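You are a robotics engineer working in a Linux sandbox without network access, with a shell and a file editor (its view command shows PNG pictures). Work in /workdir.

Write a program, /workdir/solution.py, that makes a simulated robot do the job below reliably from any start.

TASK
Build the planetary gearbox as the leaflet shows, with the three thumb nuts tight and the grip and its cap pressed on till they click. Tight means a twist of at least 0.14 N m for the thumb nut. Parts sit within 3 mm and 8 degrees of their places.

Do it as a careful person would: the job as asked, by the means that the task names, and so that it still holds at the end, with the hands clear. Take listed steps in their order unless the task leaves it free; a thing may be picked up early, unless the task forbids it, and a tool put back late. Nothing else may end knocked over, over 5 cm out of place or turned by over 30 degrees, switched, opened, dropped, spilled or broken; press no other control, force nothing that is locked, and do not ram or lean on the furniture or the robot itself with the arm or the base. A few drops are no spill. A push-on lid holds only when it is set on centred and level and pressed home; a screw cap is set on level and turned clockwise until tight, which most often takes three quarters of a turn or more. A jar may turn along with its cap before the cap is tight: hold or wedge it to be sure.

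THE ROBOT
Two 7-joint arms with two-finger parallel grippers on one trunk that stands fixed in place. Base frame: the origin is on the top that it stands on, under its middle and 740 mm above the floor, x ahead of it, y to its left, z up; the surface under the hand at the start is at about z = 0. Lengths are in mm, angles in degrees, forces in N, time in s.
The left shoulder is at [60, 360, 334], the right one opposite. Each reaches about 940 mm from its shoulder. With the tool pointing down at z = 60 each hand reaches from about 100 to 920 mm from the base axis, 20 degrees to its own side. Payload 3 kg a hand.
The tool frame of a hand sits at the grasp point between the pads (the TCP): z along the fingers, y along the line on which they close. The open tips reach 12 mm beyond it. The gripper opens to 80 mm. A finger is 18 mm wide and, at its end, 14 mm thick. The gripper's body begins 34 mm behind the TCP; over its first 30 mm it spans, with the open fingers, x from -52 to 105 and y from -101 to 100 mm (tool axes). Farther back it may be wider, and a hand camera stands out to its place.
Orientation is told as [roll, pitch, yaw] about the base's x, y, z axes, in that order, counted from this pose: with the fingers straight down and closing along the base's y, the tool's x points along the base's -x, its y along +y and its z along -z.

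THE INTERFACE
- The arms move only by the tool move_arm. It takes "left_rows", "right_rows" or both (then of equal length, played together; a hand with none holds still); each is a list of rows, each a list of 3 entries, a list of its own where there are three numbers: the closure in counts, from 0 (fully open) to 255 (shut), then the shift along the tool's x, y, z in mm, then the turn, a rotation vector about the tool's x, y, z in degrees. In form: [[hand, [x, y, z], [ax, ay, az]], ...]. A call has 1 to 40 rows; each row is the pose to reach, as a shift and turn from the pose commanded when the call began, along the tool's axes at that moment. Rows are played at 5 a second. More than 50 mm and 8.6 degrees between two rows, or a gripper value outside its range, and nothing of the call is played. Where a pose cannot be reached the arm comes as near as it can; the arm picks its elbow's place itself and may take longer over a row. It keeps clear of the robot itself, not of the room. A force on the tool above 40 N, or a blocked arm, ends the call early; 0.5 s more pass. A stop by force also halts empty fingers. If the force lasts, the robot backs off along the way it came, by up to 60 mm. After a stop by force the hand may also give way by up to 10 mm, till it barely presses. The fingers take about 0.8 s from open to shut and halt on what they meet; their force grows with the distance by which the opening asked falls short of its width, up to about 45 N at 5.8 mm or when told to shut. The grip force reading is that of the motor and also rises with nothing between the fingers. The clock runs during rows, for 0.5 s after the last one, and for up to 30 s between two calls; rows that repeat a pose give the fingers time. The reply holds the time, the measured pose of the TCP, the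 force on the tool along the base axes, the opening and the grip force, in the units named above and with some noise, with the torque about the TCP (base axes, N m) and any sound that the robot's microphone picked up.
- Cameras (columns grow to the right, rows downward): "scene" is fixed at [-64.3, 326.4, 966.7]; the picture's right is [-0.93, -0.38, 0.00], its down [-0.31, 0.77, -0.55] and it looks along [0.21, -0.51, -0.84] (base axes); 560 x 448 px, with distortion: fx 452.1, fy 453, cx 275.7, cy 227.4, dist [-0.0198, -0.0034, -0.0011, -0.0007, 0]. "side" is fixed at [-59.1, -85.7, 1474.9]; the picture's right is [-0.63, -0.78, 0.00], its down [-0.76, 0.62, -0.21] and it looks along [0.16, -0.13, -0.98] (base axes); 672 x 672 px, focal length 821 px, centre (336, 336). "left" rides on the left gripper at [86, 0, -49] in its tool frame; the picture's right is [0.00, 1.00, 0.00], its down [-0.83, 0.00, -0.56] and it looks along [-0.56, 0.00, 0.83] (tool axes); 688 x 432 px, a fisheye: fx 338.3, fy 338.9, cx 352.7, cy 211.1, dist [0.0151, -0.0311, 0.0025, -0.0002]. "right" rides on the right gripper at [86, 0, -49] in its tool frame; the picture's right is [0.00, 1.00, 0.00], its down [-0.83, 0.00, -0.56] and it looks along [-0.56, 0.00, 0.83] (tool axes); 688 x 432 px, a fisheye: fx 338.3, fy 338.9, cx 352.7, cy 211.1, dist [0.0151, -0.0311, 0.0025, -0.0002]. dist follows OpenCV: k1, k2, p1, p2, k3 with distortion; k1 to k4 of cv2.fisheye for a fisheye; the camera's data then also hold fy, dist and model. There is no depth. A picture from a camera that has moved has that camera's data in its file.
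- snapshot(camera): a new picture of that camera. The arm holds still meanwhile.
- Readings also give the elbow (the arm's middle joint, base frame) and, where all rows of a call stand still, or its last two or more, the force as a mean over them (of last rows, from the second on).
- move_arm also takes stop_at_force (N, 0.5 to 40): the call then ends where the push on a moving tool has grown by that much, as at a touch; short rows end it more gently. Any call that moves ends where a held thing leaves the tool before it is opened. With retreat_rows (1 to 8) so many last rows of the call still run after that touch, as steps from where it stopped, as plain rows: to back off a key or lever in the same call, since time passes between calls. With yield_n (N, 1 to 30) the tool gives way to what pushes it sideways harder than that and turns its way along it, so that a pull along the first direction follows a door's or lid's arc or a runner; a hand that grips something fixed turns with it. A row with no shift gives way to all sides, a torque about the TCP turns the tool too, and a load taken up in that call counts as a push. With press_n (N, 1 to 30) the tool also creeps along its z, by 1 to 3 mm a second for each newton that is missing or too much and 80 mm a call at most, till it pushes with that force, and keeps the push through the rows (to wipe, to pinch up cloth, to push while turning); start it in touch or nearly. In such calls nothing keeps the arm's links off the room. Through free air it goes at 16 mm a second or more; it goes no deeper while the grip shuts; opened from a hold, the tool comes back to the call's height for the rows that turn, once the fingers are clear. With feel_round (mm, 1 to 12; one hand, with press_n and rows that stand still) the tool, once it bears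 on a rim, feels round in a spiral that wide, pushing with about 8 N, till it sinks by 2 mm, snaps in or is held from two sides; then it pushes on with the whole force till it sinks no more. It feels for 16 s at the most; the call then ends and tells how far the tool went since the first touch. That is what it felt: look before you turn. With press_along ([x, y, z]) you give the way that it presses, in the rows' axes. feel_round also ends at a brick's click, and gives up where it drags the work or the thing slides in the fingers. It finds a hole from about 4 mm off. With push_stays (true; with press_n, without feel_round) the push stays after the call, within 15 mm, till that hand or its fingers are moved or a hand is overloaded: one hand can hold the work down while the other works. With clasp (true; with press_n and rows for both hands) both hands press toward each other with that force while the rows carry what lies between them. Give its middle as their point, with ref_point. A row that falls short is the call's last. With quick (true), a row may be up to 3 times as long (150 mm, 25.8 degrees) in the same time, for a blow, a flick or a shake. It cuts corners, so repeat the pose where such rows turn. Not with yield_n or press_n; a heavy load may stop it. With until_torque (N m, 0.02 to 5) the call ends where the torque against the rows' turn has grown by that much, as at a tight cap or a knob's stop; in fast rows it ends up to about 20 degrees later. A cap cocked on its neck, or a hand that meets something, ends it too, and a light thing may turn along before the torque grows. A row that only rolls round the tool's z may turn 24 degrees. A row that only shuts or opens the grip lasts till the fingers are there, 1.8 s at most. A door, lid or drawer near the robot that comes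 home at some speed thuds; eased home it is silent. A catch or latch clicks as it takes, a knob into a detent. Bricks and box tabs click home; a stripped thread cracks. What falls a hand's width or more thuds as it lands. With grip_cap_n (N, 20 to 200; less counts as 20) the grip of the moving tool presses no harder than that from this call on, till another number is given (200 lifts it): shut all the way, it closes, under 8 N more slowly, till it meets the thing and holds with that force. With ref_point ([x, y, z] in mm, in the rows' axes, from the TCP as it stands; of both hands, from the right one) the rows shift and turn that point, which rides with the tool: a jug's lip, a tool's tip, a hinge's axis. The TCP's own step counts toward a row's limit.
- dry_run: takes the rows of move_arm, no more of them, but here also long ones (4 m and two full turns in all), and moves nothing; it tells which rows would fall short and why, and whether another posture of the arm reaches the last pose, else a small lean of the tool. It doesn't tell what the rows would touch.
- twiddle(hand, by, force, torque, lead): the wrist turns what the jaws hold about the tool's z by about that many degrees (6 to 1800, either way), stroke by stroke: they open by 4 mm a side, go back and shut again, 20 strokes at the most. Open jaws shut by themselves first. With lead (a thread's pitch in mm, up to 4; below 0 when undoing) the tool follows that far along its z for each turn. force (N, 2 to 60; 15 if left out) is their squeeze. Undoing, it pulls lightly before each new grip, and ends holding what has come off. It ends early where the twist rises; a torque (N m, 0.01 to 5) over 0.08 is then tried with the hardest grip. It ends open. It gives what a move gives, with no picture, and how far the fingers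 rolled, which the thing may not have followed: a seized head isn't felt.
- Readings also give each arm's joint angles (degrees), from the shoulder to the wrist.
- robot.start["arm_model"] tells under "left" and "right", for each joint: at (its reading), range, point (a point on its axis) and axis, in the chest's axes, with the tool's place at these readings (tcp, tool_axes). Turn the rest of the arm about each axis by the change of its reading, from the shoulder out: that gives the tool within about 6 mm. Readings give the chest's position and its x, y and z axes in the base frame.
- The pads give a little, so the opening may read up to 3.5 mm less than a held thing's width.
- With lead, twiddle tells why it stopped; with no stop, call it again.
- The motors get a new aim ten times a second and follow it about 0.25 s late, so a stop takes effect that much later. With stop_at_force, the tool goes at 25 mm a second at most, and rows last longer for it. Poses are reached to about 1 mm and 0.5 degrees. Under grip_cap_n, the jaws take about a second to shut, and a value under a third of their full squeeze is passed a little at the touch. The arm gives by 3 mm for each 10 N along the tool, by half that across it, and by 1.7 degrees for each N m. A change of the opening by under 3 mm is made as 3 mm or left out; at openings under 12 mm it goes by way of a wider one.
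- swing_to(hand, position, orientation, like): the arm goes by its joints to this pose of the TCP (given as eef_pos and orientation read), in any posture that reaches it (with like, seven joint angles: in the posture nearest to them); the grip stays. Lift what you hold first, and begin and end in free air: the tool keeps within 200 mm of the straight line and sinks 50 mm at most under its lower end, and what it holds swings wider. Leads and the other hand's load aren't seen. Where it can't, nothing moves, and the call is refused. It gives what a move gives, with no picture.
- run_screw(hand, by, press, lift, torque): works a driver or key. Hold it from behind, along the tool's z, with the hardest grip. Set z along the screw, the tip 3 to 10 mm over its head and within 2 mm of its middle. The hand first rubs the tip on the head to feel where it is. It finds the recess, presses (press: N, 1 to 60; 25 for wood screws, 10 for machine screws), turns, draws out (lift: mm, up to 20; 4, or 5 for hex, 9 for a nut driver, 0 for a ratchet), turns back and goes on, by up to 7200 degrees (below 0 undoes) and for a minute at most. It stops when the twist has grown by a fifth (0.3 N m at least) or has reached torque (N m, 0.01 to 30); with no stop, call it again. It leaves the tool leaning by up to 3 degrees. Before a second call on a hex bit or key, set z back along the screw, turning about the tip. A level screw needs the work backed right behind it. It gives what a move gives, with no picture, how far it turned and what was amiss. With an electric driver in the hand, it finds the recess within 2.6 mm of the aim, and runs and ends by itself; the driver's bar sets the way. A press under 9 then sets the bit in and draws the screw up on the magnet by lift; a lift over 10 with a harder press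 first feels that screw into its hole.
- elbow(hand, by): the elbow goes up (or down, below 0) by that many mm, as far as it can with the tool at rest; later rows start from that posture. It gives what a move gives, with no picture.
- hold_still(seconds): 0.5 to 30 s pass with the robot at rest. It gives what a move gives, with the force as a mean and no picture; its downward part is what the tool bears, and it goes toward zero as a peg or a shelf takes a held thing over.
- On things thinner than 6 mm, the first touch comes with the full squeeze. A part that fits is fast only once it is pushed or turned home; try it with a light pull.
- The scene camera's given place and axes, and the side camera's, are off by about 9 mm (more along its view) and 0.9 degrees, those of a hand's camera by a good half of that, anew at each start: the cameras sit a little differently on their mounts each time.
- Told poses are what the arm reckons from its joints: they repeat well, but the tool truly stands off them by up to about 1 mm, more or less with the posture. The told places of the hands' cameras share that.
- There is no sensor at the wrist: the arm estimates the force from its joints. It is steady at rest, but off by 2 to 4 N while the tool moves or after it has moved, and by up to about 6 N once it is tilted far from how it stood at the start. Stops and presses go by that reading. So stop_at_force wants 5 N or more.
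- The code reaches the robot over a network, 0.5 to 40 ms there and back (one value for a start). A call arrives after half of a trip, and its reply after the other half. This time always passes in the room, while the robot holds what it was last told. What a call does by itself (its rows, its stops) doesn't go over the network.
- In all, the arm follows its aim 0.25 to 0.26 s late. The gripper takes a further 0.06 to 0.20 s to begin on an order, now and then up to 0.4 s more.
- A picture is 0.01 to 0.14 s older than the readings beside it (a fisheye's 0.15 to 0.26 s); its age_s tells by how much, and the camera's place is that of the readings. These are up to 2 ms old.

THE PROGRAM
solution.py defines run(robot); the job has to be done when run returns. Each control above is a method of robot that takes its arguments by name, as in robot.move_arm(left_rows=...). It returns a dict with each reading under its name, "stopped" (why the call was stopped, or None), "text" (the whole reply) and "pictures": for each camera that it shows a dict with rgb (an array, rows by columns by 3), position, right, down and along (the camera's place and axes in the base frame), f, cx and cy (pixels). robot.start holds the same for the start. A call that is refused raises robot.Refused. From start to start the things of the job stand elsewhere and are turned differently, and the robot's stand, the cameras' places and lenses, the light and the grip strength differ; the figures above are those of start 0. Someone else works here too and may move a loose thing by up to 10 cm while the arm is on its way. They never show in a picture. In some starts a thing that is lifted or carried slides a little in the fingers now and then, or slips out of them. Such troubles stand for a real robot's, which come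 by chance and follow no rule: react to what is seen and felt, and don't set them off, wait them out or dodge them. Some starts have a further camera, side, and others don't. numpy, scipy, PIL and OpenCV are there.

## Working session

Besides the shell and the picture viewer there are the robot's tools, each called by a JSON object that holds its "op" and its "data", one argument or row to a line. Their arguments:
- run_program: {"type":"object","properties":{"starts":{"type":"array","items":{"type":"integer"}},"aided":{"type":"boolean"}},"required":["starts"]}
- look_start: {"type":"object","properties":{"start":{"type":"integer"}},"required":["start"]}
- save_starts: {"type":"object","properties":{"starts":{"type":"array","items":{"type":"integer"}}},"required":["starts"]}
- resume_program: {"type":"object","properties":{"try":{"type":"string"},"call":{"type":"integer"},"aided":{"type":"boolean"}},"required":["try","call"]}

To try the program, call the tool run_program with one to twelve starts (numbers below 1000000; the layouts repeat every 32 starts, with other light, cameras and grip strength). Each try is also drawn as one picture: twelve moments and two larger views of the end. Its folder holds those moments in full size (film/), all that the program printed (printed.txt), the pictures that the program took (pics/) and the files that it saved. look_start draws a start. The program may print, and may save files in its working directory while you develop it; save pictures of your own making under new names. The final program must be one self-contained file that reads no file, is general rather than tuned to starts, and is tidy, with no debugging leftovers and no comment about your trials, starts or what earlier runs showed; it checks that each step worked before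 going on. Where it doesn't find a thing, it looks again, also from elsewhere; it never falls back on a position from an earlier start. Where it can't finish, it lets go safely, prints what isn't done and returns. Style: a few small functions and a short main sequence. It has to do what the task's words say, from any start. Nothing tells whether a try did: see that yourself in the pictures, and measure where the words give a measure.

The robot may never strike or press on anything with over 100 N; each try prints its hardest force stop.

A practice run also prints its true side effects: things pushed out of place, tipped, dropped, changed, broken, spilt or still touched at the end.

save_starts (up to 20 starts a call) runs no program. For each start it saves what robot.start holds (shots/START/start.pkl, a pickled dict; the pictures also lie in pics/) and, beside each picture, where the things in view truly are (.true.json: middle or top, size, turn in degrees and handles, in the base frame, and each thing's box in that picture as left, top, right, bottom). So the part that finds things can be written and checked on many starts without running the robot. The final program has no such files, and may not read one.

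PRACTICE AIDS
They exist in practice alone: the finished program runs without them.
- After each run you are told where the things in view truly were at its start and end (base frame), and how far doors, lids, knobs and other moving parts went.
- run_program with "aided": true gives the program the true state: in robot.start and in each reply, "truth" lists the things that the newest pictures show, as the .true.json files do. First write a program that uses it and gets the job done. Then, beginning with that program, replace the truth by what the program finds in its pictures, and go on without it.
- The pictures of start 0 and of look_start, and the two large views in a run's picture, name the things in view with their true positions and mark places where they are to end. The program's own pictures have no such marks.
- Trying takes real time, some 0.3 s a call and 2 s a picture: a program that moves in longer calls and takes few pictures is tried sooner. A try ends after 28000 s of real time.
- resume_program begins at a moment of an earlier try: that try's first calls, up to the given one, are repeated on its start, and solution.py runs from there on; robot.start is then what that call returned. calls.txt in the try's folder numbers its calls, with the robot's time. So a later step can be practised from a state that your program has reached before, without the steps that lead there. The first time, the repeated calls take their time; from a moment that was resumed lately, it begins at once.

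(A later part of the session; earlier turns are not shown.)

```bash
cd /workdir/dev; cat s1_basics.py s2_room.py s2b_parts.py
```

```text
"""Builds the planetary gearbox of the leaflet with two arms and their hand cameras.

Lengths are in mm and angles in degrees; a pose is a 4 x 4 matrix in the base frame.
"""
import contextlib
import copy
from dataclasses import dataclass

import cv2
import numpy as np
from scipy import ndimage
from scipy.optimize import least_squares
from scipy.spatial.transform import Rotation

UP = np.array([0.0, 0.0, 1.0])


class Trouble(Exception):
    """A step did not work out; it may be tried again."""


def frame(position=(0, 0, 0), rotvec=(0, 0, 0)):
    result = np.eye(4)
    result[:3, :3] = Rotation.from_rotvec(rotvec, degrees=True).as_matrix()
    result[:3, 3] = position
    return result


def about(point, rotvec):
    """A turn about a point."""
    return frame(point, rotvec) @ frame(-np.asarray(point))


def tool_pose(position, yaw=0.0, pitch=0.0, roll=0.0):
    """The tool's pose for an orientation as the robot tells it."""
    result = frame(position)
    result[:3, :3] = Rotation.from_euler("xyz", [roll, pitch, yaw], degrees=True).as_matrix() * [-1, 1, -1]
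    return result


MOUNT = np.array([[0, -0.8269, -0.5623, 86], [1, 0, 0, 0], [0, -0.5623, 0.8269, -49], [0, 0, 0, 1]])


def viewing_pose(eye, target, yaw):
    """The tool's pose that has its camera at the eye, looking at the target, turned by about that yaw."""
    along = np.subtract(target, eye) / length(np.subtract(target, eye))
    down = np.cross(along, polar(1, yaw + 90))
    down /= length(down)
    camera = frame(eye)
    camera[:3, :3] = np.transpose([np.cross(down, along), down, along])
    return camera @ np.linalg.inv(MOUNT)


def carry(pose, points):
    return np.asarray(points, float) @ pose[:3, :3].T + pose[:3, 3]


def polar(radius, angle, height=0.0):
    radius, angle, height = np.broadcast_arrays(radius, np.radians(angle), height)
    return np.stack([radius * np.cos(angle), radius * np.sin(angle), height], -1)


def bearing_of(vector):
    return np.degrees(np.arctan2(vector[..., 1], vector[..., 0]))


def tilt_of(pose):
    return np.degrees(np.arccos(np.clip(pose[..., 2, 2], -1, 1)))


def wrap(angle, period=360.0):
    return (angle + period / 2) % period - period / 2


def length(vectors):
    return np.linalg.norm(vectors, axis=-1)


# ---------------------------------------------------------------- what the arms must keep clear of

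def chain(start, end, radius, count):
    """Balls (x, y, z, radius) in a row."""
    return np.c_[np.linspace(start, end, count), np.full(count, radius)]


def placed(balls, poses):
    """The balls as each of the poses carries them: an array [pose, ball, 4]."""
    centres = balls[:, :3] @ poses[:, :3, :3].transpose(0, 2, 1) + poses[:, None, :3, 3]
    return np.concatenate([centres, np.broadcast_to(balls[:, 3:], centres.shape[:2] + (1,))], -1)


def ball_gaps(balls, others):
    """For each ball, the gap to the nearest of the others."""
    squares = (balls[..., :3] ** 2).sum(-1)[..., None] + (others[:, :3] ** 2).sum(-1) \
        - 2 * balls[..., :3] @ others[:, :3].T
    return (np.sqrt(np.maximum(squares, 0)) - others[:, 3]).min(-1) - balls[..., 3]


def drum_gaps(balls, drums):
    """For each ball, the gap to the nearest of some upright drums (x, y, radius, height)."""
    beside = length(balls[..., None, :2] - drums[:, :2]) - drums[:, 2]
    above = balls[..., None, 2] - drums[:, 3]
    outside = np.hypot(np.maximum(beside, 0), np.maximum(above, 0))
    return (outside + np.minimum(np.maximum(beside, above), 0)).min(-1) - balls[..., 3]


def box_gaps(balls, low, high):
    beyond = np.maximum(low - balls[..., :3], balls[..., :3] - high)
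    return length(np.maximum(beyond, 0)) + np.minimum(beyond.max(-1), 0) - balls[..., 3]


MAST = chain((0, 0, 70), (-170, 0, 1000), 26, 36)
MAST_PLATE = np.array([[-95, -26, 103], [78, 26, 115]])
MAST_FOOT = [(-3, 0, 51, 53), (-3, 0, 40, 100)]
LEAFLET_SLOPE = np.array([-0.9, 0.0, 0.436])
LEAFLET_HEIGHT, LEAFLET_WIDTH = 265, 420
BACK_WALL, CLUTTER_FROM, CLUTTER_HEIGHT = 790, 620, 75

# Gaps are told in threes: to the furniture, to what stands on the table, and to the zones that the robot keeps out of.
LEAST_GAPS, AMPLE_GAPS, TRAVEL_GAPS = np.array([[0, 0, -5], [20, 9, 25], [35, 18, 18]])[..., None]


class Room:
    """The walls, the clutter along the table's far edge, the leaflet, the robot's fixed parts and what lies about."""

    def __init__(self, shoulders):
        self.wall = 650.0
        self.leaflet, self.leaflet_reach = frame((430, 0, 0)), 600.0
        self.drums = np.zeros((1, 4))
        self.feet, self.zones = np.array(MAST_FOOT), MAST
        for x, y, _ in shoulders:
            inward = y - 6 * np.sign(y)
            self.feet = np.vstack([self.feet, (x, y, 74, 60), (x, y, 64, 140), (x - 70, y, 96, 25), (x - 55, y, 80, 100)])
            self.zones = np.vstack([self.zones, chain((x + 8, inward, 80), (x - 66, inward, 38), 95, 4),
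                                    chain((x, y, 132), (x, y, 300), 72, 5)])

    def leaflet_gaps(self, points):
        depth, aside, height = np.moveaxis(carry(np.linalg.inv(self.leaflet), points), -1, 0)
        return np.maximum.reduce([LEAFLET_SLOPE[0] * depth + LEAFLET_SLOPE[2] * height,
                                  height - LEAFLET_HEIGHT, abs(aside) - self.leaflet_reach])

    def furniture_gaps(self, balls):
        x, y, z, radius = np.moveaxis(balls, -1, 0)
        clutter = np.maximum(CLUTTER_FROM - x, z - CLUTTER_HEIGHT)
        return np.minimum.reduce([BACK_WALL - x, self.wall - y, self.leaflet_gaps(balls[..., :3]), clutter]) - radius

    def table_gaps(self, balls):
        return np.minimum.reduce([3 * (balls[..., 2] - balls[..., 3]), box_gaps(balls, *MAST_PLATE),
                                  drum_gaps(balls, np.vstack([self.drums, self.feet]))])


# ---------------------------------------------------------------- the parts, as sets of convex solids

def block(x, y, z):
    return np.array(np.meshgrid(x, y, z), float).reshape(3, -1).T


def drum(*rims, at=(0, 0, 0)):
    """A round solid through these rims (radius, height)."""
    return np.vstack([polar(radius, np.arange(0, 360, 10), height) for radius, height in rims]) + at


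def around(count, *solids):
    return [carry(frame(rotvec=360 * k / count * UP), solid) for k in range(count) for solid in solids]


def hoop(inner, outer, heights, count):
    return around(count, np.vstack([polar(r, np.array([-180, 0, 180]) / count, z) for r in (inner, outer) for z in heights]))


def tooth(*sections):
    """A gear's tooth through these sections (radius, half its width), from root to tip; both its ends are ridged."""
    flanks = [block([radius], (-half, half), (2.3, 11.6)) for radius, half in sections]
    return np.vstack(flanks + [block([sections[0][0], sections[1][0]], [0], (0, 14.2))])


@dataclass(eq=False)
class Kind:
    name: str
    hue: str
    solids: list
    radius: float
    height: float
    waist: float           # the height at which it shows widest from above
    blob: tuple            # the inner and outer radius of its colour there
    holds: tuple = ()      # the tool's poses for holding it, in its own frame
    width: float = 0       # what the fingers span then
    period: float = 15     # it looks the same when turned by this
    trials: int = 1        # how many turns to try within the period; 1 for what is round
    rests: tuple = (0,)    # the heights at which its underside may lie
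    drums: tuple = ()      # upright drums (x, y, radius, height) that enclose it
    hidden: tuple = ()     # solids that don't have its colour

    def __post_init__(self):
        self.drums = self.drums or [(0, 0, self.radius, self.height)]
        self.hull = np.vstack(self.solids + list(self.hidden))
        self.berth = max(16, 0.7 * self.radius)  # the room to leave between it and the posts when it is carried
        self.lift = 54 + self.berth


def from_above(*heights):
    return [tool_pose(height * UP) for height in heights]


GEAR = [drum((17, 0), (17, 14))] + around(12, tooth((16, 3.2), (21.2, 2.2), (23.8, 0.7)))
LUG = carry(frame(rotvec=45 * UP), block((80, 103.7), (-9.8, 9.8), (1, 4)))
LOBE = np.vstack([block([21], (-6.3, 6.3), (15.3, 26.4)), block([23.9], (-2.4, 2.4), (15.3, 26.4))])
SPOKE = drum((11.1, 18), (11.1, 26), at=(42, 0, 0)), drum((6.6, 0), (6.6, 18), at=(42, 0, 0)), block((0, 42), (-7.3, 7.3), (18, 26))

PLATE = Kind("base plate", "black", [drum((85.5, 1), (85.5, 14.7))], 86, 15, 12, (0, 85))
BASE = Kind("base", "black", PLATE.solids + around(4, LUG), 104, 60, 12, (0, 85))
BEARING = Kind("bearing", "pink", hoop(6.1, 9.1, [7], 18), 11, 7, 7, (5, 9), from_above(8.5, 14), 22, rests=(15, 0),
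               hidden=[drum((11, 0), (11, 7))])
SUN = Kind("sun gear", "yellow", GEAR + [drum((8.9, 14), (8.9, 32.5)), drum((5.9, 32), (5.9, 43.7), (4.9, 44.7))],
           24, 45, 9, (0, 20), from_above(28), 18, period=30, trials=6, drums=[(0, 0, 24, 14), (0, 0, 9, 45)])
PLANET = Kind("planet gear", "teal", GEAR + [drum((12.9, 14), (12.9, 23.8))], 24, 24, 11, (0, 20), from_above(27.5), 26, period=30, trials=6,
              drums=[(0, 0, 24, 14), (0, 0, 13, 24)])
RING = Kind("ring gear", "orange", hoop(67, 77, (0, 14.7), 36) + around(36, tooth((68, 4.5), (63.4, 2.7), (60.5, 1.2))),
            77, 15, 10, (64, 77), [tool_pose(polar(68.7, 5, 18), yaw) for yaw in (95, -85)], 16.7, period=10, trials=5,
            drums=[(x, y, 10, 15) for x, y, _ in polar(68.5, np.arange(0, 360, 10))])
BRIDGE = Kind("bridge", "white", [drum((17.1, 18), (17.1, 26))] + around(3, *SPOKE),
              53, 26, 25, (10, 17), [tool_pose((24.7, 0, 30.5), yaw) for yaw in (0, 180)], 14.6, period=120, trials=20,
              drums=[(0, 0, 17, 26)] + [(x, y, 11, 26) for r in (24, 42) for x, y, _ in polar(r, [0, 120, 240])])
NUT = Kind("thumb nut", "yellow", [drum((11.9, 4), (12.4, 4.5), (12.4, 13.4), (11.9, 14)), drum((7.8, 0), (7.8, 5))],
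           12.5, 14, 9, (0, 12), from_above(15.5), 24.6)
GRIP = Kind("grip", "red", [drum((23.1, 15.3), (23.1, 26.4)), drum((10, 0), (10, 16)), drum((6, 26), (6, 35))] + around(12, LOBE),
            24, 35, 22, (0, 23), from_above(28.5), 47.8, period=30, trials=6, drums=[(0, 0, 24, 27), (0, 0, 6, 35)])
CAP = Kind("cap", "black", [drum((10.9, 0), (10.9, 10.9), (7.4, 14.4))], 11, 15, 8, (0, 11), from_above(15.5), 22)
COUNTS = {RING: 1, BRIDGE: 1, GRIP: 1, SUN: 1, PLANET: 3, BEARING: 4, NUT: 3, CAP: 1}


@dataclass(eq=False)
class Part:
    kind: Kind
    pose: np.ndarray
    score: float = 1.0
    distance: float = 0.0  # from which it was seen
    askew: bool = False    # it is tipped, or lies on something

    @property
    def place(self):
        return self.pose[:2, 3]

    @property
    def heights(self):
        return carry(self.pose, self.kind.hull)[:, 2]

    def drums(self):
        if self.askew:
            return [(x, y, radius, z + radius) for x, y, z, radius in self.balls()]
        return [(*carry(self.pose, (x, y, 0))[:2], radius, self.pose[2, 3] + height) for x, y, radius, height in self.kind.drums]

    def balls(self):
        balls = [(x, y, z, radius) for x, y, radius, height in self.kind.drums
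                 for z in (0.6 * radius, max(height - radius, 0.6 * radius))]
        return placed(np.array(balls), self.pose[None])[0]


@dataclass(eq=False)
class Seat:
    kind: Kind
    pose: np.ndarray       # in the base's frame
    entry: float           # the height of the part's underside where it first meets something
    short: float = 0       # lowering ends this much above its place

    @property
    def release(self):
        return frame(self.short * UP) @ self.pose

    @property
    def lift(self):
        """From there up to where it is clear of the posts and all else."""
        return max(self.entry, 60) + self.kind.berth - self.release[2, 3]


POSTS = polar(42, [0, 120, 240])
SEATS = ([Seat(BEARING, frame(14.5 * UP), 22, 3.5)] + [Seat(BEARING, frame(post + 14.5 * UP), 60, 12) for post in POSTS]
         + [Seat(SUN, frame(13.7 * UP), 22)] + [Seat(PLANET, frame(post + 13.7 * UP, 15 * UP), 60) for post in POSTS]
         + [Seat(RING, frame(12 * UP), 28), Seat(BRIDGE, frame(21 * UP), 60)]
         + [Seat(NUT, frame(post + 47.3 * UP), 60, 7.2) for post in POSTS]
         + [Seat(GRIP, frame(48 * UP), 59, 1.3), Seat(CAP, frame(74.8 * UP), 83, 1.3)])
```

```bash
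cd /workdir/dev; cat s3_arm.py
```

```text
# ---------------------------------------------------------------- one arm

HAND = np.vstack([chain((0, -77, -59), (0, 77, -59), 25, 7), chain((0, -75, -78), (0, 75, -78), 27, 5),
                  chain((-36, -8, -54), (-36, 8, -54), 18, 2), chain((-36, 0, -80), (0, 0, -115), 22, 2),
                  chain((40, 0, -85), (72, 0, -62), 10, 3), (94, 0, -60, 17), chain((0, 0, -245), (0, 0, -135), 47, 4)])
HAND_ZONE = np.vstack([HAND, chain((0, -69, -42), (0, 69, -42), 32, 7)])  # the hand as the robot itself reckons it
NO_LOAD = np.zeros((0, 4))
PARKED = np.array([0, -25, 0, 95, 0, 110, 0], float)
EASY = np.array([0, 10, 0, 130, 0, 40, 0], float)
POSTURES = [(swivel, 15 + 0.4 * abs(swivel), -swivel, 130, 0, 45) for swivel in (0, 25, -25, 55, -55, 85, -85)] \
    + [(10, 20, 0, 158, 148, 0), (-10, 20, 0, 158, -148, 0)]  # these two turn the wrist over, to reach near the arm's foot


def fingers(opening):
    pads = [chain((x, side * (opening / 2 + 7), 5), (x, side * (opening / 2 + 7), -8), 7, 2)
            for x in (-3, 3) for side in (-1, 1)]
    knees = [chain((0, side * (opening / 2 + 13), -19), (0, side * (opening / 2 + 17), -29), 11, 2) for side in (-1, 1)]
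    return np.vstack(pads + knees)


class Kinematics:
    """The joints of one arm, and balls round its links."""

    def __init__(self, start, side):
        model, chest = start["arm_model"][side], np.array(start["chest position"])
        self.zero = np.array(model["at"])
        self.low, self.high = np.array(model["range"]).T
        self.points = point = np.array(model["point"]) + chest
        self.axes = axis = np.array(model["axis"]) / length(np.array(model["axis"]))[:, None]
        self.tool = frame(np.array(model["tcp"]) + chest)
        self.tool[:3, :3] = Rotation.from_matrix(np.transpose(model["tool_axes"])).as_matrix()
        self.shoulder = point[0]
        forearm = axis[4] * np.sign(axis[4] @ (point[3] - point[4]))
        self.body = {0: chain(point[0] - 68 * axis[1], point[0] + 68 * axis[1], 60, 3),
                     1: chain(0.6 * point[0] + 0.4 * point[2], 0.15 * point[0] + 0.85 * point[2], 58, 3),
                     2: chain(point[3] - 55 * axis[3], point[3] + 55 * axis[3], 57, 3),
                     4: np.vstack([chain(point[4] + 300 * forearm, point[4] + 200 * forearm, 57, 3),
                                   chain(point[4] + 140 * forearm + 60 * axis[5], point[4] + 75 * axis[5], 48, 4),
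                                   (*point[4], 50)])}

    def motions(self, postures):
        """How each link is carried away from the model's posture: an array [posture, joint, 4, 4]."""
        angles = np.radians(np.atleast_2d(postures) - self.zero)[..., None, None]
        cross = np.cross(np.eye(3), self.axes[:, None])
        turns = np.eye(3) + np.sin(angles) * cross + (1 - np.cos(angles)) * (cross @ cross)
        result = np.zeros(turns.shape[:2] + (4, 4))
        result[..., :3, :3] = turns
        result[..., :3, 3] = self.points - np.einsum("njab,jb->nja", turns, self.points)
        result[..., 3, 3] = 1
        for joint in range(1, 7):
            result[:, joint] = result[:, joint - 1] @ result[:, joint]
        return result

    def tools(self, postures):
        return self.motions(postures)[:, 6] @ self.tool

    def links(self, postures):
        """Three balls each round the shoulder, upper arm and elbow, then those of the forearm: [posture, ball, 4]."""
        motions = self.motions(postures)
        return np.concatenate([placed(balls, motions[:, joint]) for joint, balls in self.body.items()], 1)

    def slack(self, postures):
        return np.minimum(postures - self.low, self.high - postures)

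    def strain(self, postures):
        """Grows near the joints' limits and in twisted postures."""
        cramped = np.maximum([20, 20, 20, 14, 20, 25, 30] - self.slack(postures), 0) / 9
        return (cramped ** 2).sum(1) + (((postures - EASY) / [200, 120, 70, 400, 60, 200, 150]) ** 2).sum(1)

    def seeds(self, goal):
        """Postures of several kinds that point the arm toward the goal."""
        heading, yaw = self.axes[0, 2] * bearing_of(np.array([goal[:3, 3] - self.shoulder, -goal[:3, 0]]))
        return [[heading + first, *middle, wrap(heading + first + middle[1] - middle[3] - yaw + 45) - 45]
                for first, *middle in POSTURES]

    def solve(self, goals, seeds):
        """Postures near the seeds for these tool poses, and whether each gets there."""
        postures = np.array(seeds, float)
        for _ in range(30):
            motions = self.motions(postures)
            tools = motions[:, 6] @ self.tool
            turn = Rotation.from_matrix(goals[:, :3, :3] @ tools[:, :3, :3].transpose(0, 2, 1)).as_rotvec()
            miss = np.c_[goals[:, :3, 3] - tools[:, :3, 3], 200 * turn]
            axes = np.einsum("njab,jb->nja", motions[..., :3, :3], self.axes)
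            points = np.einsum("njab,jb->nja", motions[..., :3, :3], self.points) + motions[..., :3, 3]
            rates = np.concatenate([np.cross(axes, tools[:, None, :3, 3] - points), 200 * axes], -1)
            rates *= np.where(self.slack(postures) < 2.01, 0.2, 1.0)[..., None]
            normal = rates.transpose(0, 2, 1) @ rates + 30 * np.eye(6)
            step = np.degrees(rates @ np.linalg.solve(normal, miss[..., None]))[..., 0]
            step *= np.minimum(1, 25 / (np.abs(step).max(1, keepdims=True) + 1e-9))
            postures = np.clip(postures + step, self.low + 2, self.high - 2)
        return postures, length(miss) < 0.3


class Arm(Kinematics):
    """Plans and makes the moves of one arm."""

    def __init__(self, robot, side, room):
        super().__init__(robot.start, side)
        self.robot, self.side, self.room = robot, side, room
        self.other = None
        self.reading = robot.start
        self.aim, self.closure = self.pose, 0      # what was last commanded
        self.hover = self.pose[2, 3]               # the height at which the last swing ended
        self.held = None                           # the part in the fingers, placed in the tool's frame
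        self.mount, self.base = MOUNT, None        # the camera on the hand, and the base as this arm reckons it
        self.shunned, self.sounds = [], ""         # postures that did not work out, and what was heard
        self.random = np.random.default_rng(0)

    # ---- readings

    def sensed(self, name):
        return np.array(self.reading[f"{self.side}_{name}"], float)

    @property
    def posture(self):
        return self.sensed("joint angles")

    @property
    def opening(self):
        return float(self.sensed("grip_width"))

    @property
    def pose(self):
        return tool_pose(self.sensed("eef_pos"), *self.sensed("orientation")[::-1])

    @property
    def has_lost(self):
        return self.held is not None and self.opening < 3

    @property
    def is_parked(self):
        return np.abs(self.posture - PARKED).max() < 10

    # ---- planning

    def hand_gaps(self, tools, opening, load=NO_LOAD):
        """The hand's three least gaps at each of these poses."""
        balls = placed(np.vstack([HAND, fingers(opening), load]), tools)
        return np.array([self.room.furniture_gaps(balls).min(1), self.room.table_gaps(balls).min(1),
                         ball_gaps(placed(HAND_ZONE, tools), self.room.zones).min(1)])

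    def gaps(self, postures, opening, other_posture=PARKED, load=NO_LOAD):
        """The whole arm's three least gaps in each of these postures."""
        tools, links = self.tools(postures), self.links(postures)
        balls = np.concatenate([links, placed(HAND, tools)], 1)
        other = np.vstack([self.other.links(other_posture)[0], placed(HAND, self.other.tools(other_posture))[0]])
        own = length(balls[:, 14:, None, :3] - links[:, None, :6, :3]) - balls[:, 14:, None, 3] - links[:, None, :6, 3]
        robot = [ball_gaps(balls, other).min(1) - 14, ball_gaps(links[:, 6:], self.room.zones).min(1), own.min((1, 2))]
        return np.minimum(self.hand_gaps(tools, opening, load), [
            self.room.furniture_gaps(links).min(1), self.room.table_gaps(links[:, 6:]).min(1), np.min(robot, 0)])

    def options(self, goals, opening=80, lift=0, costs=0.0):
        """Ways to stand at the goals while the other arm is parked, the best first:
        (cost, number of the goal, posture that much above it)."""
        goals, costs = np.array(goals), np.broadcast_to(costs, len(goals))
        numbers = np.flatnonzero((self.hand_gaps(goals, opening) > LEAST_GAPS).all(0))
        if not len(numbers):
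            return []
        seeds = np.concatenate([self.seeds(goal) for goal in goals[numbers]])
        numbers = np.repeat(numbers, len(POSTURES))
        postures, reached = self.solve(goals[numbers], seeds)
        if not reached.any():
            return []
        numbers, postures = numbers[reached], postures[reached]
        above, fine = self.solve(frame(lift * UP) @ goals[numbers], postures)
        gaps = np.min([self.gaps(postures + share * (above - postures), opening) for share in (0, 0.5, 1)], 0)
        fine &= (gaps > LEAST_GAPS).all(0)
        for shunned in self.shunned:
            fine &= np.abs(above - shunned).max(1) > 8
        cost = costs[numbers] + np.maximum(self.strain(postures), self.strain(above)) \
            + 7 * (np.maximum(1 - gaps / AMPLE_GAPS, 0) ** 2).sum(0) + length(above - self.posture) / 300
        return [(cost[k], numbers[k], above[k]) for k in np.argsort(cost) if fine[k]]

    def is_free(self, stops):
        """Whether the way of the joints through these postures is clear; near its ends it may be as tight as they are."""
        postures = np.vstack([np.linspace(a, b, int(np.abs(b - a).max() / 3) + 3) for a, b in zip(stops, stops[1:])])
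        load = self.held.balls() + (0, 0, 0, self.held.kind.radius / 3) if self.held else NO_LOAD
        gaps = self.gaps(postures, self.opening, self.other.posture, load)
        tips = self.tools(postures)[:, :3, 3]
        need = np.minimum(*(gaps[:, [k]] - 2 + 0.1 * length(tips - tips[k]) for k in (0, -1)))
        return (gaps >= np.minimum(need, TRAVEL_GAPS)).all()

    def route(self, end):
        """Postures to go through on a clear way to the given one."""
        start = self.posture
        if self.is_free([start, end]):
            return [end]
        for spread in np.linspace(0, 1, 200):
            raised = [posture + (PARKED - posture) * [0, 1, 1, 1, 1, 1, 0] * self.random.uniform(0.03, 0.1 + spread)
                      + self.random.normal(0, 30 * spread, 7) for posture in (start, end)]
            first, second = np.clip(raised, self.low + 5, self.high - 5)
            for way in ([(first + second) / 2, end], [first, second, end]):
                if self.is_free([start] + way):
                    return way
        raise Trouble(f"the {self.side} arm has no clear way")

    # ---- moves

    def call(self, control, **arguments):
        """Runs one of the robot's controls; returns why it stopped early, if it did."""
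        self.reading = getattr(self.robot, control)(**arguments)
        self.sounds += self.reading.get("heard") or ""
        return self.reading["stopped"]

    def rows(self, poses):
        changes = np.linalg.inv(self.aim) @ np.array(poses)
        turns = Rotation.from_matrix(changes[:, :3, :3]).as_rotvec(degrees=True)
        rows = [[self.closure, change[:3, 3].tolist(), turn.tolist()] for change, turn in zip(changes, turns)]
        return {f"{self.side}_rows": rows}

    def poses_to(self, goal, step):
        change = np.linalg.inv(self.aim) @ goal
        shift, turn = change[:3, 3], Rotation.from_matrix(change[:3, :3]).as_rotvec(degrees=True)
        count = int(min(max(length(shift) / step, length(turn) / 8), 39)) + 1
        return [self.aim @ frame(share * shift, share * turn) for share in np.arange(1, count + 1) / count]

    def follow(self, poses, **options):
        stopped = self.call("move_arm", **self.rows(poses), **options)
        self.aim = self.pose if stopped else poses[-1]
        return stopped

    def check_arrival(self):
        """Raises Trouble if the last move was stopped or fell short."""
        if self.reading["stopped"] or np.abs((self.pose - self.aim) * [60, 60, 60, 1]).max() > 4:
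            self.aim = self.pose
            raise Trouble(self.reading["stopped"] or f"the {self.side} arm fell short")

    def go(self, goal, step=40.0, **options):
        """Goes straight to a pose, in rows of that length."""
        self.follow(self.poses_to(goal, step), **options)
        self.check_arrival()

    def retreat(self):
        """Goes straight up to the height from which it came down."""
        if self.aim[2, 3] < self.hover - 3:
            self.go(frame((self.hover - self.aim[2, 3]) * UP) @ self.aim, 25)

    def feel(self, goal, step, force):
        """Goes toward a pose till it meets something; returns whether it did."""
        stopped = self.follow(self.poses_to(goal, step), stop_at_force=force)
        if self.has_lost:
            raise Trouble(f"the {self.held.kind.name} has left the fingers")
        return bool(stopped)

    def can_reach(self, goal):
        return "fall short" not in self.robot.dry_run(**self.rows(self.poses_to(goal, 15)))["text"]

    def hop(self, posture):
        """Goes to a near posture by the joints or, where the robot refuses that, by rows along the same way."""
        goal = self.tools(posture)[0]
        angles = Rotation.from_matrix(goal[:3, :3] * [-1, 1, -1]).as_euler("xyz", degrees=True)
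        try:
            self.call("swing_to", hand=self.side, position=goal[:3, 3].tolist(), orientation=angles.tolist(),
                      like=posture.tolist())
            self.aim = goal
        except self.robot.Refused:
            poses = self.tools(np.linspace(self.posture, posture, 41)[1:])
            if "fall short" in self.robot.dry_run(**self.rows(poses))["text"]:
                raise Trouble(f"the {self.side} arm can't take that way") from None
            self.follow(poses)
        self.hover = self.pose[2, 3]
        self.check_arrival()

    def swing(self, end):
        """Goes to a posture through free air, with the other arm parked."""
        if not self.other.is_parked and end is not PARKED:
            self.other.swing(PARKED)
        for stop in self.route(end):
            start = self.posture
            for posture in np.linspace(start, stop, int(np.abs(stop - start).max() / 70) + 2)[1:]:
                self.hop(posture)

    def try_above(self, goal, posture):
        """Swings to a posture above a goal; tells whether it got there and could go on down."""
        try:
            self.swing(posture)
            if self.can_reach(goal):
                return True
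        except Trouble:
            if self.reading["stopped"]:
                raise
        self.shunned.append(posture)
        return False

    def go_above(self, goals, opening=80, lift=0, costs=0.0):
        """Swings to the handiest of these poses, or that much above it, and returns its number."""
        for _ in range(6):
            for _, number, posture in self.options(goals, opening, lift, costs)[:1]:
                if self.try_above(goals[number], posture):
                    return number
        raise Trouble(f"the {self.side} arm can't get there")

    def grip(self, opening):
        self.closure = int(round(255 * (1 - opening / 80)))
        self.follow([self.aim] * 3)

    def let_go(self, opening):
        self.held = None
        self.grip(opening)
        self.retreat()

    def look(self):
        self.call("hold_still", seconds=0.5)
        picture = self.robot.snapshot(camera=self.side)["pictures"][self.side]
        return View(picture, self.pose, self.mount, self.opening)
```

```bash
cd /workdir/dev; cat s4_sight.py
```

```text
# ---------------------------------------------------------------- pictures

def ramp(values, none, full):
    return np.clip((values - none) / (full - none), 0, 1)


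HUES = {  # how much a pixel looks like each colour, from its redness, blueness and brightness against the wood's
    "teal": lambda red, blue, light: ramp(red, -0.25, -0.75),
    "red": lambda red, blue, light: ramp(red, 0.1, 0.5) * ramp(blue + 0.4 * red, -0.05, 0.1),
    "pink": lambda red, blue, light: ramp(blue, 0.1, 0.2) * np.maximum(
        ramp(red, -0.14, 0.16), ramp((red + 0.15) * light, 0.015, 0.06) * ramp(light, 1.5, 1.2)),
    "yellow": lambda red, blue, light: ramp(blue, -0.1, -0.45) * ramp(red + 0.25 * blue, 0.2, 0.1),
    "orange": lambda red, blue, light: ramp(red, 0.1, 0.35) * ramp(blue + 0.4 * red, 0.15, 0.0),
    "white": lambda red, blue, light: ramp(blue, 0.06, 0.2) * ramp(abs(red + 0.14), 0.25, 0.15) * ramp(light, 0.4, 0.55),
    "steel": lambda red, blue, light: ramp(light, 0.35, 0.75) * ramp(blue, 0.05, 0.15),
    "black": lambda red, blue, light: ramp(light - np.clip(blue, 0, 0.25), 0.55, 0.3) * ramp(abs(red + 0.05), 0.4, 0.3),
}


def pick(image, pixels):
    """An image's values at these places (column, row); zero outside it."""
    places = pixels.reshape(-1, pixels.shape[-2], 2).astype(np.float32)
    return cv2.remap(image, places, None, cv2.INTER_LINEAR).reshape(pixels.shape[:-1] + image.shape[2:])


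def hand_solids(opening):
    """The fingers and the gripper's body, as its camera sees them."""
    half = opening / 2
    knee = block((-11, 11), (half + 11, half + 27), [-27])
    finger = [block((-10, 10), (half - 1, half + 15), (-11, 11)),
              np.vstack([block((-10, 10), (half + 2, half + 15), [-9]), knee]),
              np.vstack([knee, block((-13, 13), (half + 5, half + 30), [-38])])]
    body = [block((-20, 20), (y, y + 25), (-60, -34)) for y in range(-100, 100, 25)]
    return finger + [solid * [1, -1, 1] for solid in finger] + body


class View:
    """A picture from a hand camera, with the tool's pose and the camera's mount."""

    def __init__(self, picture, tool, mount, opening):
        self.tool, self.mount = tool, mount
        self.focus = np.array([picture["f"], picture["fy"]])
        self.centre = np.array([picture["cx"], picture["cy"]])
        self.lens = np.r_[picture["dist"][::-1], 1]
        self.rgb = cv2.GaussianBlur(picture["rgb"].astype(np.float32), (0, 0), 0.7) + 4
        green = self.rgb[..., 1]
        red, blue = np.log(self.rgb[..., 0] / green), np.log(self.rgb[..., 2] / green)
        self.wood = (abs(red - 0.24) < 0.16) & (abs(blue + 0.42) < 0.25)
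        wood = ndimage.binary_erosion(self.wood & (green > 50), iterations=3)
        if wood.sum() < 500:
            raise Trouble("the picture does not show the table")
        self.tones = red - np.median(red[wood]), blue - np.median(blue[wood]), green / np.median(green[wood])
        self.hues = {}
        rows, columns = np.indices(green.shape)
        in_lens = np.hypot(columns - self.centre[0], rows - self.centre[1]) < 1.02 * self.focus[0]
        self.clear = (in_lens * (1 - self.cover(hand_solids(opening), tool))).astype(np.float32)

    def hue(self, name):
        if name not in self.hues:
            self.hues[name] = HUES[name](*self.tones).astype(np.float32) * self.clear
        return self.hues[name]

    def without(self, parts):
        """The same view, less what these parts fill."""
        view = copy.copy(self)
        view.hues = {}
        for part in parts:
            view.clear = view.clear * (1 - cv2.dilate(self.cover(part.kind.solids, part.pose), np.ones((5, 5))))
        return view

    def wood_round(self, place, radius):
        """Whether bare table shows round a place."""
        return pick(self.wood.astype(np.float32), self.project(place + polar(radius, np.arange(0, 360, 15)))).mean() > 0.5

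    def project(self, points, nudge=np.eye(4)):
        local = carry(np.linalg.inv(self.tool @ self.mount @ nudge), points)
        aside = length(local[..., :2]) + 1e-9
        angle = np.minimum(np.arctan2(aside, local[..., 2]), 1.5)
        return local[..., :2] * (angle * np.polyval(self.lens, angle ** 2) / aside)[..., None] * self.focus + self.centre

    def cover(self, solids, pose):
        """The pixels that these convex solids fill."""
        image = np.zeros(self.rgb.shape[:2], np.uint8)
        for solid in solids:
            corners = np.round(16 * self.project(carry(pose, solid))).astype(np.int32)
            cv2.fillConvexPoly(image, cv2.convexHull(corners), 1, shift=4)
        return image


def contrast(inside, margin):
    """A filter that takes the mean round a shape from the mean in it."""
    band = cv2.dilate(inside, cv2.getStructuringElement(cv2.MORPH_ELLIPSE, (2 * margin + 1,) * 2)) - inside
    return (inside / max(inside.sum(), 1) - band / max(band.sum(), 1)).astype(np.float32)


def spots(view, kind, grid):
    """Places on a level grid where the picture may show such a part, the likeliest first."""
    step = length(grid[1, 0] - grid[0, 0])
    plan = pick(view.hue(kind.hue), view.project(grid + kind.waist * UP))
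    size = int(kind.radius / step) + 6
    inside = np.zeros((2 * size + 1,) * 2, np.uint8)
    cv2.circle(inside, (size, size), round(kind.blob[1] / step), 1, -1)
    if kind.blob[0]:
        cv2.circle(inside, (size, size), int(kind.blob[0] / step), 0, -1)
    score = cv2.filter2D(plan, -1, contrast(inside, 4), borderType=cv2.BORDER_CONSTANT)
    peaks = (score == ndimage.maximum_filter(score, int(kind.radius / step) + 3)) & (score > 0.12)
    return grid[peaks][np.argsort(-score[peaks])]


def align(view, kind, pose, reach):
    """Slides the model by up to that many mm, and turns it, till it covers its colour best: (contrast, pose)."""
    middle = carry(pose, kind.waist * UP)
    rates = (view.project(middle + np.eye(3)[:2]) - view.project(middle)).T
    pad = int(reach * length(rates).max()) + 2
    image = cv2.copyMakeBorder(view.hue(kind.hue) + 0.3 * (1 - view.clear), *[pad] * 4, cv2.BORDER_CONSTANT, value=0.3)
    best = (-1, pose)
    for yaw in np.linspace(0, kind.period, kind.trials, endpoint=False):
        turned = pose @ frame(rotvec=yaw * UP)
        template = contrast(view.cover(kind.solids, turned), 3)
        x, y, width, height = cv2.boundingRect((template != 0).astype(np.uint8))
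        if width:
            scores = cv2.matchTemplate(image[y:y + height + 2 * pad, x:x + width + 2 * pad],
                                       template[y:y + height, x:x + width], cv2.TM_CCORR)
            _, score, _, place = cv2.minMaxLoc(scores)
            shift = np.linalg.lstsq(rates, np.subtract(place, pad), rcond=0.05)[0]
            best = max(best, (score, frame([*shift, 0]) @ turned), key=lambda found: found[0])
    return best


def outline(view, solids, pose):
    """Points on the silhouette of convex solids, in their own frame, and the way out of it in the picture."""
    points, normals = [], []
    for solid in solids:
        corners = view.project(carry(pose, solid))
        order = cv2.convexHull(corners.astype(np.float32), returnPoints=False)[:, 0]
        sides = corners[np.roll(order, -1)] - corners[order]
        ends = np.r_[0, np.cumsum(length(sides))]
        side, share = np.divmod(np.interp(np.arange(0, ends[-1], 2), ends, np.arange(len(ends))), 1)
        side = side.astype(int) % len(order)
        points.append(solid[order[side]] * (1 - share[:, None]) + solid[np.roll(order, -1)[side]] * share[:, None])
        normals.append(sides[side, ::-1] * [1, -1] / length(sides[side])[:, None])
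    points, normals = np.vstack(points), np.vstack(normals)
    beyond = view.project(carry(pose, points))[:, None] + normals[:, None] * [[2], [3.5]]
    outer = pick(view.cover(solids, pose).astype(np.float32), beyond).max(1) < 0.6
    return points[outer], normals[outer]


def find_edges(view, kind, pose, reach):
    """The points of the model's outline near which its colour ends, with those edges and their normals.

    Also counts the points that are in sight and those that lie right on an edge.
    """
    points, normals = outline(view, kind.solids, pose)
    if not len(points):
        return points, normals, normals, np.zeros(2)
    pixels = view.project(carry(pose, points))
    steps = np.arange(-reach - 2, reach + 2.1, 0.5)
    probes = pixels[:, None] + steps[:, None] * normals[:, None]
    likeness, colour, clear = (pick(image, probes) for image in (view.hue(kind.hue), view.rgb, view.clear))
    clear = np.minimum(clear[:, :-8], clear[:, 8:]) > 0.9
    fall = (likeness[:, :-8] - likeness[:, 8:]) * clear
    slope = length(colour[:, 3:-5] - colour[:, 5:-3]) * ramp(fall, 0.1, 0.6) * (1 - 0.5 * (steps[4:-4] / reach) ** 2)
    best = slope.argmax(1)
    weights = (slope * (abs(np.arange(slope.shape[1]) - best[:, None]) < 3)) ** 3 + 1e-12
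    offsets = weights @ steps[4:-4] / weights.sum(1)
    seen = clear[:, clear.shape[1] // 2]
    good = seen & (fall[np.arange(len(best)), best] > 0.25)
    counts = np.array([seen.sum(), (good & (abs(offsets) < 1.3)).sum()])
    return points[good], (pixels + offsets[:, None] * normals)[good], normals[good], counts


def fit(views, kind, pose, slack, reaches=(5, 3, 2), pivot=None, mount_slack=None):
    """Moves the model till its outline lies on the pictures' edges; returns the pose and the share that does.

    The slack tells how freely it shifts and turns in the pivot's axes; with mount_slack the camera's mount gives too.
    """
    pivot = pose if pivot is None else pivot
    slack = np.r_[slack, np.zeros(6) if mount_slack is None else mount_slack]
    free, change = slack > 0, np.zeros(12)

    def moved(values):
        change[free] = values
        return pivot @ frame(change[:3], change[3:6]) @ np.linalg.inv(pivot) @ pose, frame(change[6:9], change[9:])

    def misses(values):
        trial, nudge = moved(values)
        return np.concatenate([((view.project(carry(trial, points), np.linalg.inv(nudged) @ nudge) - edges) * normals).sum(1)
                               for view, (points, edges, normals, _) in zip(views, found)] + [values / slack[free]])

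    current, nudged = moved(change[free])
    for reach in reaches:
        found = [find_edges(view, kind, current, reach) for view in views]
        current, nudge = moved(least_squares(misses, change[free], loss="soft_l1", f_scale=0.5, max_nfev=8).x)
        for view in views:
            view.mount = view.mount @ np.linalg.inv(nudged) @ nudge
        nudged = nudge
    counts = np.array([find_edges(view, kind, current, 2)[3] for view in views])
    return current, counts[:, 1] / np.maximum(counts[:, 0], 25)


def table_grid(centre, half_depth, half_width):
    x, y = np.meshgrid(np.arange(-half_depth, half_depth, 2.0), np.arange(-half_width, half_width, 2.0), indexing="ij")
    return np.stack([x + centre[0], y + centre[1], 0 * x], -1)


def locate(view, kind, guess, reach=8.0, rise=0.0):
    """The upright part near this guess, with a score from 0 to 1."""
    strength, pose = align(view, kind, guess, reach)
    if strength < 0.2:
        return Part(kind, pose, 0.0)
    pose, shares = fit([view], kind, pose, [10, 10, rise, 0, 0, 5 * (kind.trials > 1)], (4, 2))
    return Part(kind, pose, shares[0] * min(1.0, 0.35 + strength))


def patch(view, kind, point):
    """The pixels (column, row) of the patch of a kind's colour that lies most plainly about a point on the table."""
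    labels, _ = ndimage.label(view.hue(kind.hue) > 0.5)
    near = view.cover([drum((kind.radius + 10, 0), (kind.radius + 10, 50))], frame([*point[:2], 0]))
    inside, sizes = (np.bincount(values, minlength=labels.max() + 2)[1:] for values in (labels[near > 0], labels.ravel()))
    return np.argwhere(labels == np.argmax(inside ** 3 / (sizes + 1) ** 2) + 1)[:, ::-1]


def rough_pose(views, kind, point):
    """The pose in which the model reaches as far as its colour does, in all directions of all pictures."""
    def misses(values):
        corners = carry(frame(values[:3], values[3:]), np.vstack(kind.solids) - kind.waist * UP)
        return np.concatenate([(view.project(corners) @ ways).max(0) - reach for view, reach in zip(views, reaches)])

    ways = polar(1, np.arange(0, 360, 15))[:, :2].T
    reaches = [(patch(view, kind, point) @ ways).max(0, initial=-999) for view in views]
    turns = Rotation.random(16, random_state=0).as_rotvec(degrees=True)
    best = min((least_squares(misses, [*point[:2], 15, *turn], loss="soft_l1", max_nfev=40) for turn in [UP, *turns]),
               key=lambda result: result.cost).x
    return frame(best[:3], best[3:]) @ frame(-kind.waist * UP)


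def examine(views, kind, point):
    """The part near a point, in whatever way it lies; of ways that look alike, one that rests flat on the table."""
    rough, flip = rough_pose(views, kind, point), about(kind.waist * UP, (180, 0, 0))
    x, y, _ = carry(rough, kind.waist * UP)
    level = frame((x, y, 0), bearing_of(rough[:3, 0]) * UP)
    guesses = [(rough, 1), (rough @ flip, 1), (frame((kind.height - 2 * kind.waist) * UP) @ level @ flip, 0)] \
        + [(frame(rest * UP) @ level, 0) for rest in kind.rests]
    found = []
    for guess, free in guesses:
        for spin in (0, 1 / 3, -1 / 3)[:kind.trials if kind not in (BEARING, RING) or guess[2, 2] > -0.1 else 0]:
            pose = guess @ frame(rotvec=spin * min(kind.period, 30) * UP)
            pose, shares = fit(views, kind, pose, [5, 5, 5 * free, 10 * free, 10 * free, 10], (8, 5, 3, 2),
                               pose @ frame(kind.waist * UP))
            part = Part(kind, pose, shares.mean(), askew=free or pose[2, 2] < 0)
            found.append((part.score - free * 0.04 * min(2 + abs(part.heights.min()), 5), part))
    return max(found, key=lambda entry: entry[0])[1]


def find_leaflet(views):
    """The pose of the leaflet's front edge, where white paper begins over its whole width; None if it doesn't show."""
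    best = (0.45, None)
    for yaw in np.arange(-10, 11):
        pose = frame((520, 0, 0), yaw * UP)
        grid = carry(pose, table_grid((0, 0), 140, 560))
        pixels = [view.project(grid) for view in views]
        white = sum(pick(view.hue("white"), at) for view, at in zip(views, pixels))
        seen = sum(pick(view.clear, at) for view, at in zip(views, pixels))
        strips = cv2.blur(white / np.maximum(seen, 0.5), (LEAFLET_WIDTH // 2, 3))
        _, score, _, (column, row) = cv2.minMaxLoc(strips[4:] - strips[:-4])
        if score > best[0]:
            best = (score, frame(grid[row + 2, column], yaw * UP))
    return best[1]
```

```bash
cd /workdir/dev; cat s5_bench.py
```

```text
# ---------------------------------------------------------------- the table and what lies on it

LUGS = polar(94, [45, 135, 225, 315])
LUG_CORNERS = polar(98, np.add.outer([41, 49], [0, 90, 180, 270]).ravel(), 4)
CALIBRATION = [  # the hand's turn and lean, and its place over the base
    (0, 0, (-40, 0, 220)), (0, 0, (0, 50, 110)), (40, 22, (0, 0, 120)), (85, 0, (0, 0, 100)), (20, 0, (0, -50, 110)),
    (-40, 0, (0, 0, 100)), (-85, 22, (0, 0, 120)), (-105, 0, (-40, 0, 220)), (-145, 0, (0, 0, 100))]
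OUTLOOKS = [  # for the right hand, mirrored for the left: the eye, what it looks at, the yaw
    ((350, -230, 420), (350, -230, 0), 0), ((190, 70, 380), (140, 90, 0), 15), ((280, -540, 400), (220, -540, 0), -45),
    ((470, -150, 330), (470, -150, 0), 30), ((430, -450, 330), (430, -450, 0), -30), ((250, -130, 280), (150, -130, 0), 60),
    ((130, -640, 330), (60, -540, 0), -80), ((330, -340, 260), (230, -340, 0), 0)]
SIGHTS = np.array([(yaw, rise) for yaw in range(0, 360, 30) for rise in (56, 80, 105)])  # for looking at one spot


def turned(pose, period):
    """The poses in which a part looks just the same."""
    return np.array([pose @ frame(rotvec=yaw * UP) for yaw in np.arange(0, 360, period)])


class Bench:
    """Knows the two arms, the base, the loose parts and the parts that are built in."""

    def __init__(self, robot):
        self.room = Room([Kinematics(robot.start, side).shoulder for side in ("right", "left")])
        self.arms = [Arm(robot, side, self.room) for side in ("right", "left")]
        self.arms[0].other, self.arms[1].other = self.arms[::-1]
        self.base = None
        self.loose, self.built, self.pegs = [], [], []
        self.stray = None  # a part that was let go or lost and not seen since, where it was last

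    def built_parts(self):
        return [Part(seat.kind, self.base @ seat.pose) for seat in self.built]

    def parts(self):
        return self.loose + self.built_parts()

    # ---- obstacles

    def mind(self, but=None, building=False):
        """Tells the room what stands on the table, but for one part; when building, the base's plate doesn't count."""
        drums = [(*place, 26, 6) for place in self.pegs] + [(*place, 4, 22) for place in self.pegs]
        drums += [drum for part in self.parts() if part is not but for drum in part.drums()]
        drums += [(*post[:2], 4, 60) for post in carry(self.base, POSTS)]
        if not building:
            drums += [(*self.base[:2, 3], 86, 15)] + [(*lug[:2], 13, 7) for lug in carry(self.base, LUGS)]
        self.room.drums = np.array(drums)

    def on_table(self, place):
        """Whether a place is on the table, off the leaflet and the robot."""
        return (-70 < place[0] < CLUTTER_FROM + 20 and abs(place[1] - self.base[1, 3]) < 650
                and self.room.leaflet_gaps(np.r_[place, 0]) > 0 and drum_gaps(np.r_[place, 0, 0], self.room.feet) > 0)

    def lies_free(self, place):
        return self.on_table(place) and length(place - self.base[:2, 3]) > 88

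    # ---- looking

    def whole_table(self):
        return table_grid((300, self.base[1, 3]), 380, 660)

    def plain(self, view, kind):
        """The view less the known parts of that kind's colour."""
        return view.without([part for part in self.parts() if part.kind.hue == kind.hue])

    def candidates(self, view, kind, grid):
        """The loose parts of a kind that a picture shows; a bearing lies on its holder or on the bare table."""
        for rest in kind.rests:
            places = [place for place in spots(view, kind, grid + rest * UP) if self.lies_free(place[:2])
                      and (len(kind.rests) == 1 or view.wood_round(place + 3 * UP, 16) == (rest == 0))]
            for place in places[:COUNTS[kind] + 4]:
                part = locate(view, kind, frame(place))
                part.distance = length(view.tool[:3, 3] - place)
                if part.score > 0.62 and part.distance < 650:
                    yield part

    def notice(self, view, centre=None, reach=150, kinds=COUNTS):
        """Notes the loose parts that a picture shows round a place, or anywhere, and returns them."""
        grid = self.whole_table() if centre is None else table_grid(centre, reach, reach)
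        view, noticed = view.without(self.built_parts()), []
        for kind in kinds:
            noticed += [part for part in self.candidates(view, kind, grid)
                        if not any(overlap(part, other) for other in noticed + self.loose)]
        for part in noticed:
            same = [other for other in self.loose if other.kind is part.kind and length(other.place - part.place) < 18]
            if all(part.distance < other.distance + 60 or part.distance < 200 for other in same):
                self.loose = [other for other in self.loose if other not in same] + [part]
            if part.pose[2, 3] > 10 and all(length(peg - part.place) > 18 for peg in self.pegs):
                self.pegs.append(part.place)
        self.mind()
        return [part for part in noticed if part in self.loose]

    def missing(self):
        return [kind for kind, count in COUNTS.items() if sum(part.kind is kind for part in self.loose + self.built) < count]

    def outlook(self, arm, number):
        """A picture of the table from high up, or None where the arm can't take it."""
        eye, target, yaw = OUTLOOKS[number]
        side = np.array([1, 1 if arm.side == "right" else -1, 1])
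        eye, target = eye * side, target * side
        eye[1] = min(eye[1], self.room.wall - 230)
        try:
            arm.go_above([viewing_pose(eye, target, side[1] * yaw + turn) for turn in (0, 15, -15)])
            return arm.look()
        except Trouble:
            return None

    def find_base(self):
        for number in (0, 3, 1, 5):
            for arm in self.arms:
                view = self.outlook(arm, number)
                places = spots(view, PLATE, table_grid((340, 0), 220, 420)) if view else []
                for base in (locate(view, PLATE, frame(place), 25, 10) for place in places[:3]):
                    if base.score > 0.6:
                        self.base = frame([*base.place, 0])
                        self.room.wall = base.place[1] + 850
                        return self.mind()
        raise Trouble("the base is not to be seen")

    def calibrate(self, arm):
        """Finds how the camera sits on the hand, and the base as this arm reckons, from pictures all round the base."""
        heading, views = bearing_of(self.base[:3, 3] - arm.shoulder), []
        for turn, lean, offset in CALIBRATION:
            goals = [frame(self.base[:3, 3], (heading + turn + more) * UP) @ frame(rotvec=(0, lean, 0)) @ tool_pose(offset)
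                     for more in (0, -12, 12)]
            if arm.options(goals):
                arm.go_above(goals)
                views.append(arm.look())
        pose, _ = fit(views, PLATE, self.base, [20, 20, 3, 0, 0, 0], (40, 20, 10, 5), mount_slack=[8, 8, 8, 1, 1, 1])
        pose = max(turned(pose, 1), key=lambda base: sum(
            pick(view.hue("steel"), view.project(carry(base, POSTS + 57 * UP))).sum()
            + pick(view.hue("black"), view.project(carry(base, LUG_CORNERS))).sum() for view in views))
        pose, shares = fit(views, BASE, pose, [20, 20, 3, 0, 0, 3], (6, 3, 2), mount_slack=[8, 8, 8, 1, 1, 1])
        if len(views) < 5 or np.median(shares) < 0.7:
            raise Trouble(f"the {arm.side} camera's pictures of the base don't agree")
        arm.mount = views[0].mount
        arm.base = self.base = pose
        self.mind()

    def survey(self):
        """Finds the base, the leaflet and the parts."""
        for arm in self.arms:
            arm.go(frame((-30, 0, 70)) @ arm.aim)
            arm.swing(PARKED)
        self.find_base()
        views = []
        for arm in self.arms:
            self.calibrate(arm)
            views += [view for view in (self.outlook(arm, number) for number in (1, 0, 2)) if view]
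        leaflet = find_leaflet(views)
        if leaflet is not None:
            self.room.leaflet, self.room.leaflet_reach = leaflet, LEAFLET_WIDTH / 2 + 15
        for view in views:
            self.notice(view)
        for arm in self.arms:
            for number in range(3, len(OUTLOOKS)):
                view = self.outlook(arm, number) if self.missing() else None
                if view:
                    self.notice(view, kinds=self.missing())

    def close_ups(self, arms, point, distance=150, costs=0.0):
        """Yields pictures of a point from three sides, taken by the handiest of these arms."""
        yaws, rises = SIGHTS.T
        eyes = distance * polar(-np.cos(np.radians(rises)), yaws, np.sin(np.radians(rises)))
        goals, costs = [viewing_pose(point + eye, point, yaw) for eye, yaw in zip(eyes, yaws)], costs + rises / 6
        self.mind()
        arm = min(arms, key=lambda arm: min([way[0] for way in arm.options(goals, arm.opening, 0, costs)] + [np.inf]))
        for _ in range(3):
            number = arm.go_above(goals, arm.opening, 0, costs)
            yield arm.look()
            costs = costs + 20 * (length(eyes - eyes[number]) < 0.7 * distance)

    def lookouts(self, last):
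        """Yields pictures of the table, first round the place where a part was last."""
        with contextlib.suppress(Trouble):
            yield from self.close_ups(self.arms, np.r_[last, 0], 280)
        yield from filter(None, (self.outlook(arm, number) for arm in self.arms for number in range(len(OUTLOOKS))))

    def hunt(self, kind, last):
        """Looks for a part that may lie anywhere and any way up, by examining the spots of its colour."""
        tried = []
        for view in self.lookouts(last):
            points = spots(self.plain(view, kind), kind, self.whole_table())
            points = [point for point in points if self.on_table(point[:2]) and length(point - view.tool[:3, 3]) < 550]
            for point in sorted(points[:5], key=lambda point: length(point[:2] - last))[:2]:
                if all(length(point - other) > 25 for other in tried):
                    tried.append(point)
                    with contextlib.suppress(Trouble):
                        views = [self.plain(view, kind) for view in self.close_ups(self.arms, point + 25 * UP)]
                        part = examine(views, kind, point)
                        if part.score > 0.5:
                            return self.loose.append(self.settled(part))

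    def settled(self, part):
        """The part as an upright one, if it stands as parts do that can be taken straight to their seats."""
        for rest in part.kind.rests:
            if tilt_of(part.pose) < 10 and abs(part.pose[2, 3] - rest) < 2.5 and self.lies_free(part.place):
                return Part(part.kind, frame([*part.place, rest], bearing_of(part.pose[:3, 0]) * UP))
        return part

    def find(self, kind):
        """The loose parts of a kind, or only the one that is askew; looks for a stray one first."""
        if self.stray or all(part.kind is not kind for part in self.loose):
            last, self.stray = self.stray.place if self.stray else self.base[:2, 3], None
            self.hunt(kind, last)
        parts = [part for part in self.loose if part.kind is kind]
        if not parts:
            raise Trouble(f"no {kind.name} is to be seen")
        return [part for part in parts if part.askew] or parts

    def park(self):
        for arm in self.arms:
            if not arm.is_parked:
                arm.swing(PARKED)


def overlap(part, other):
    """Whether a part would lie within a thing of the same look: a nut in the sun gear, a cap in a bearing's shadow."""
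    gap = length(part.place - other.place)
    return (part.kind, other.kind) in ((NUT, SUN), (CAP, BEARING), (BEARING, GRIP)) and gap < 30
```

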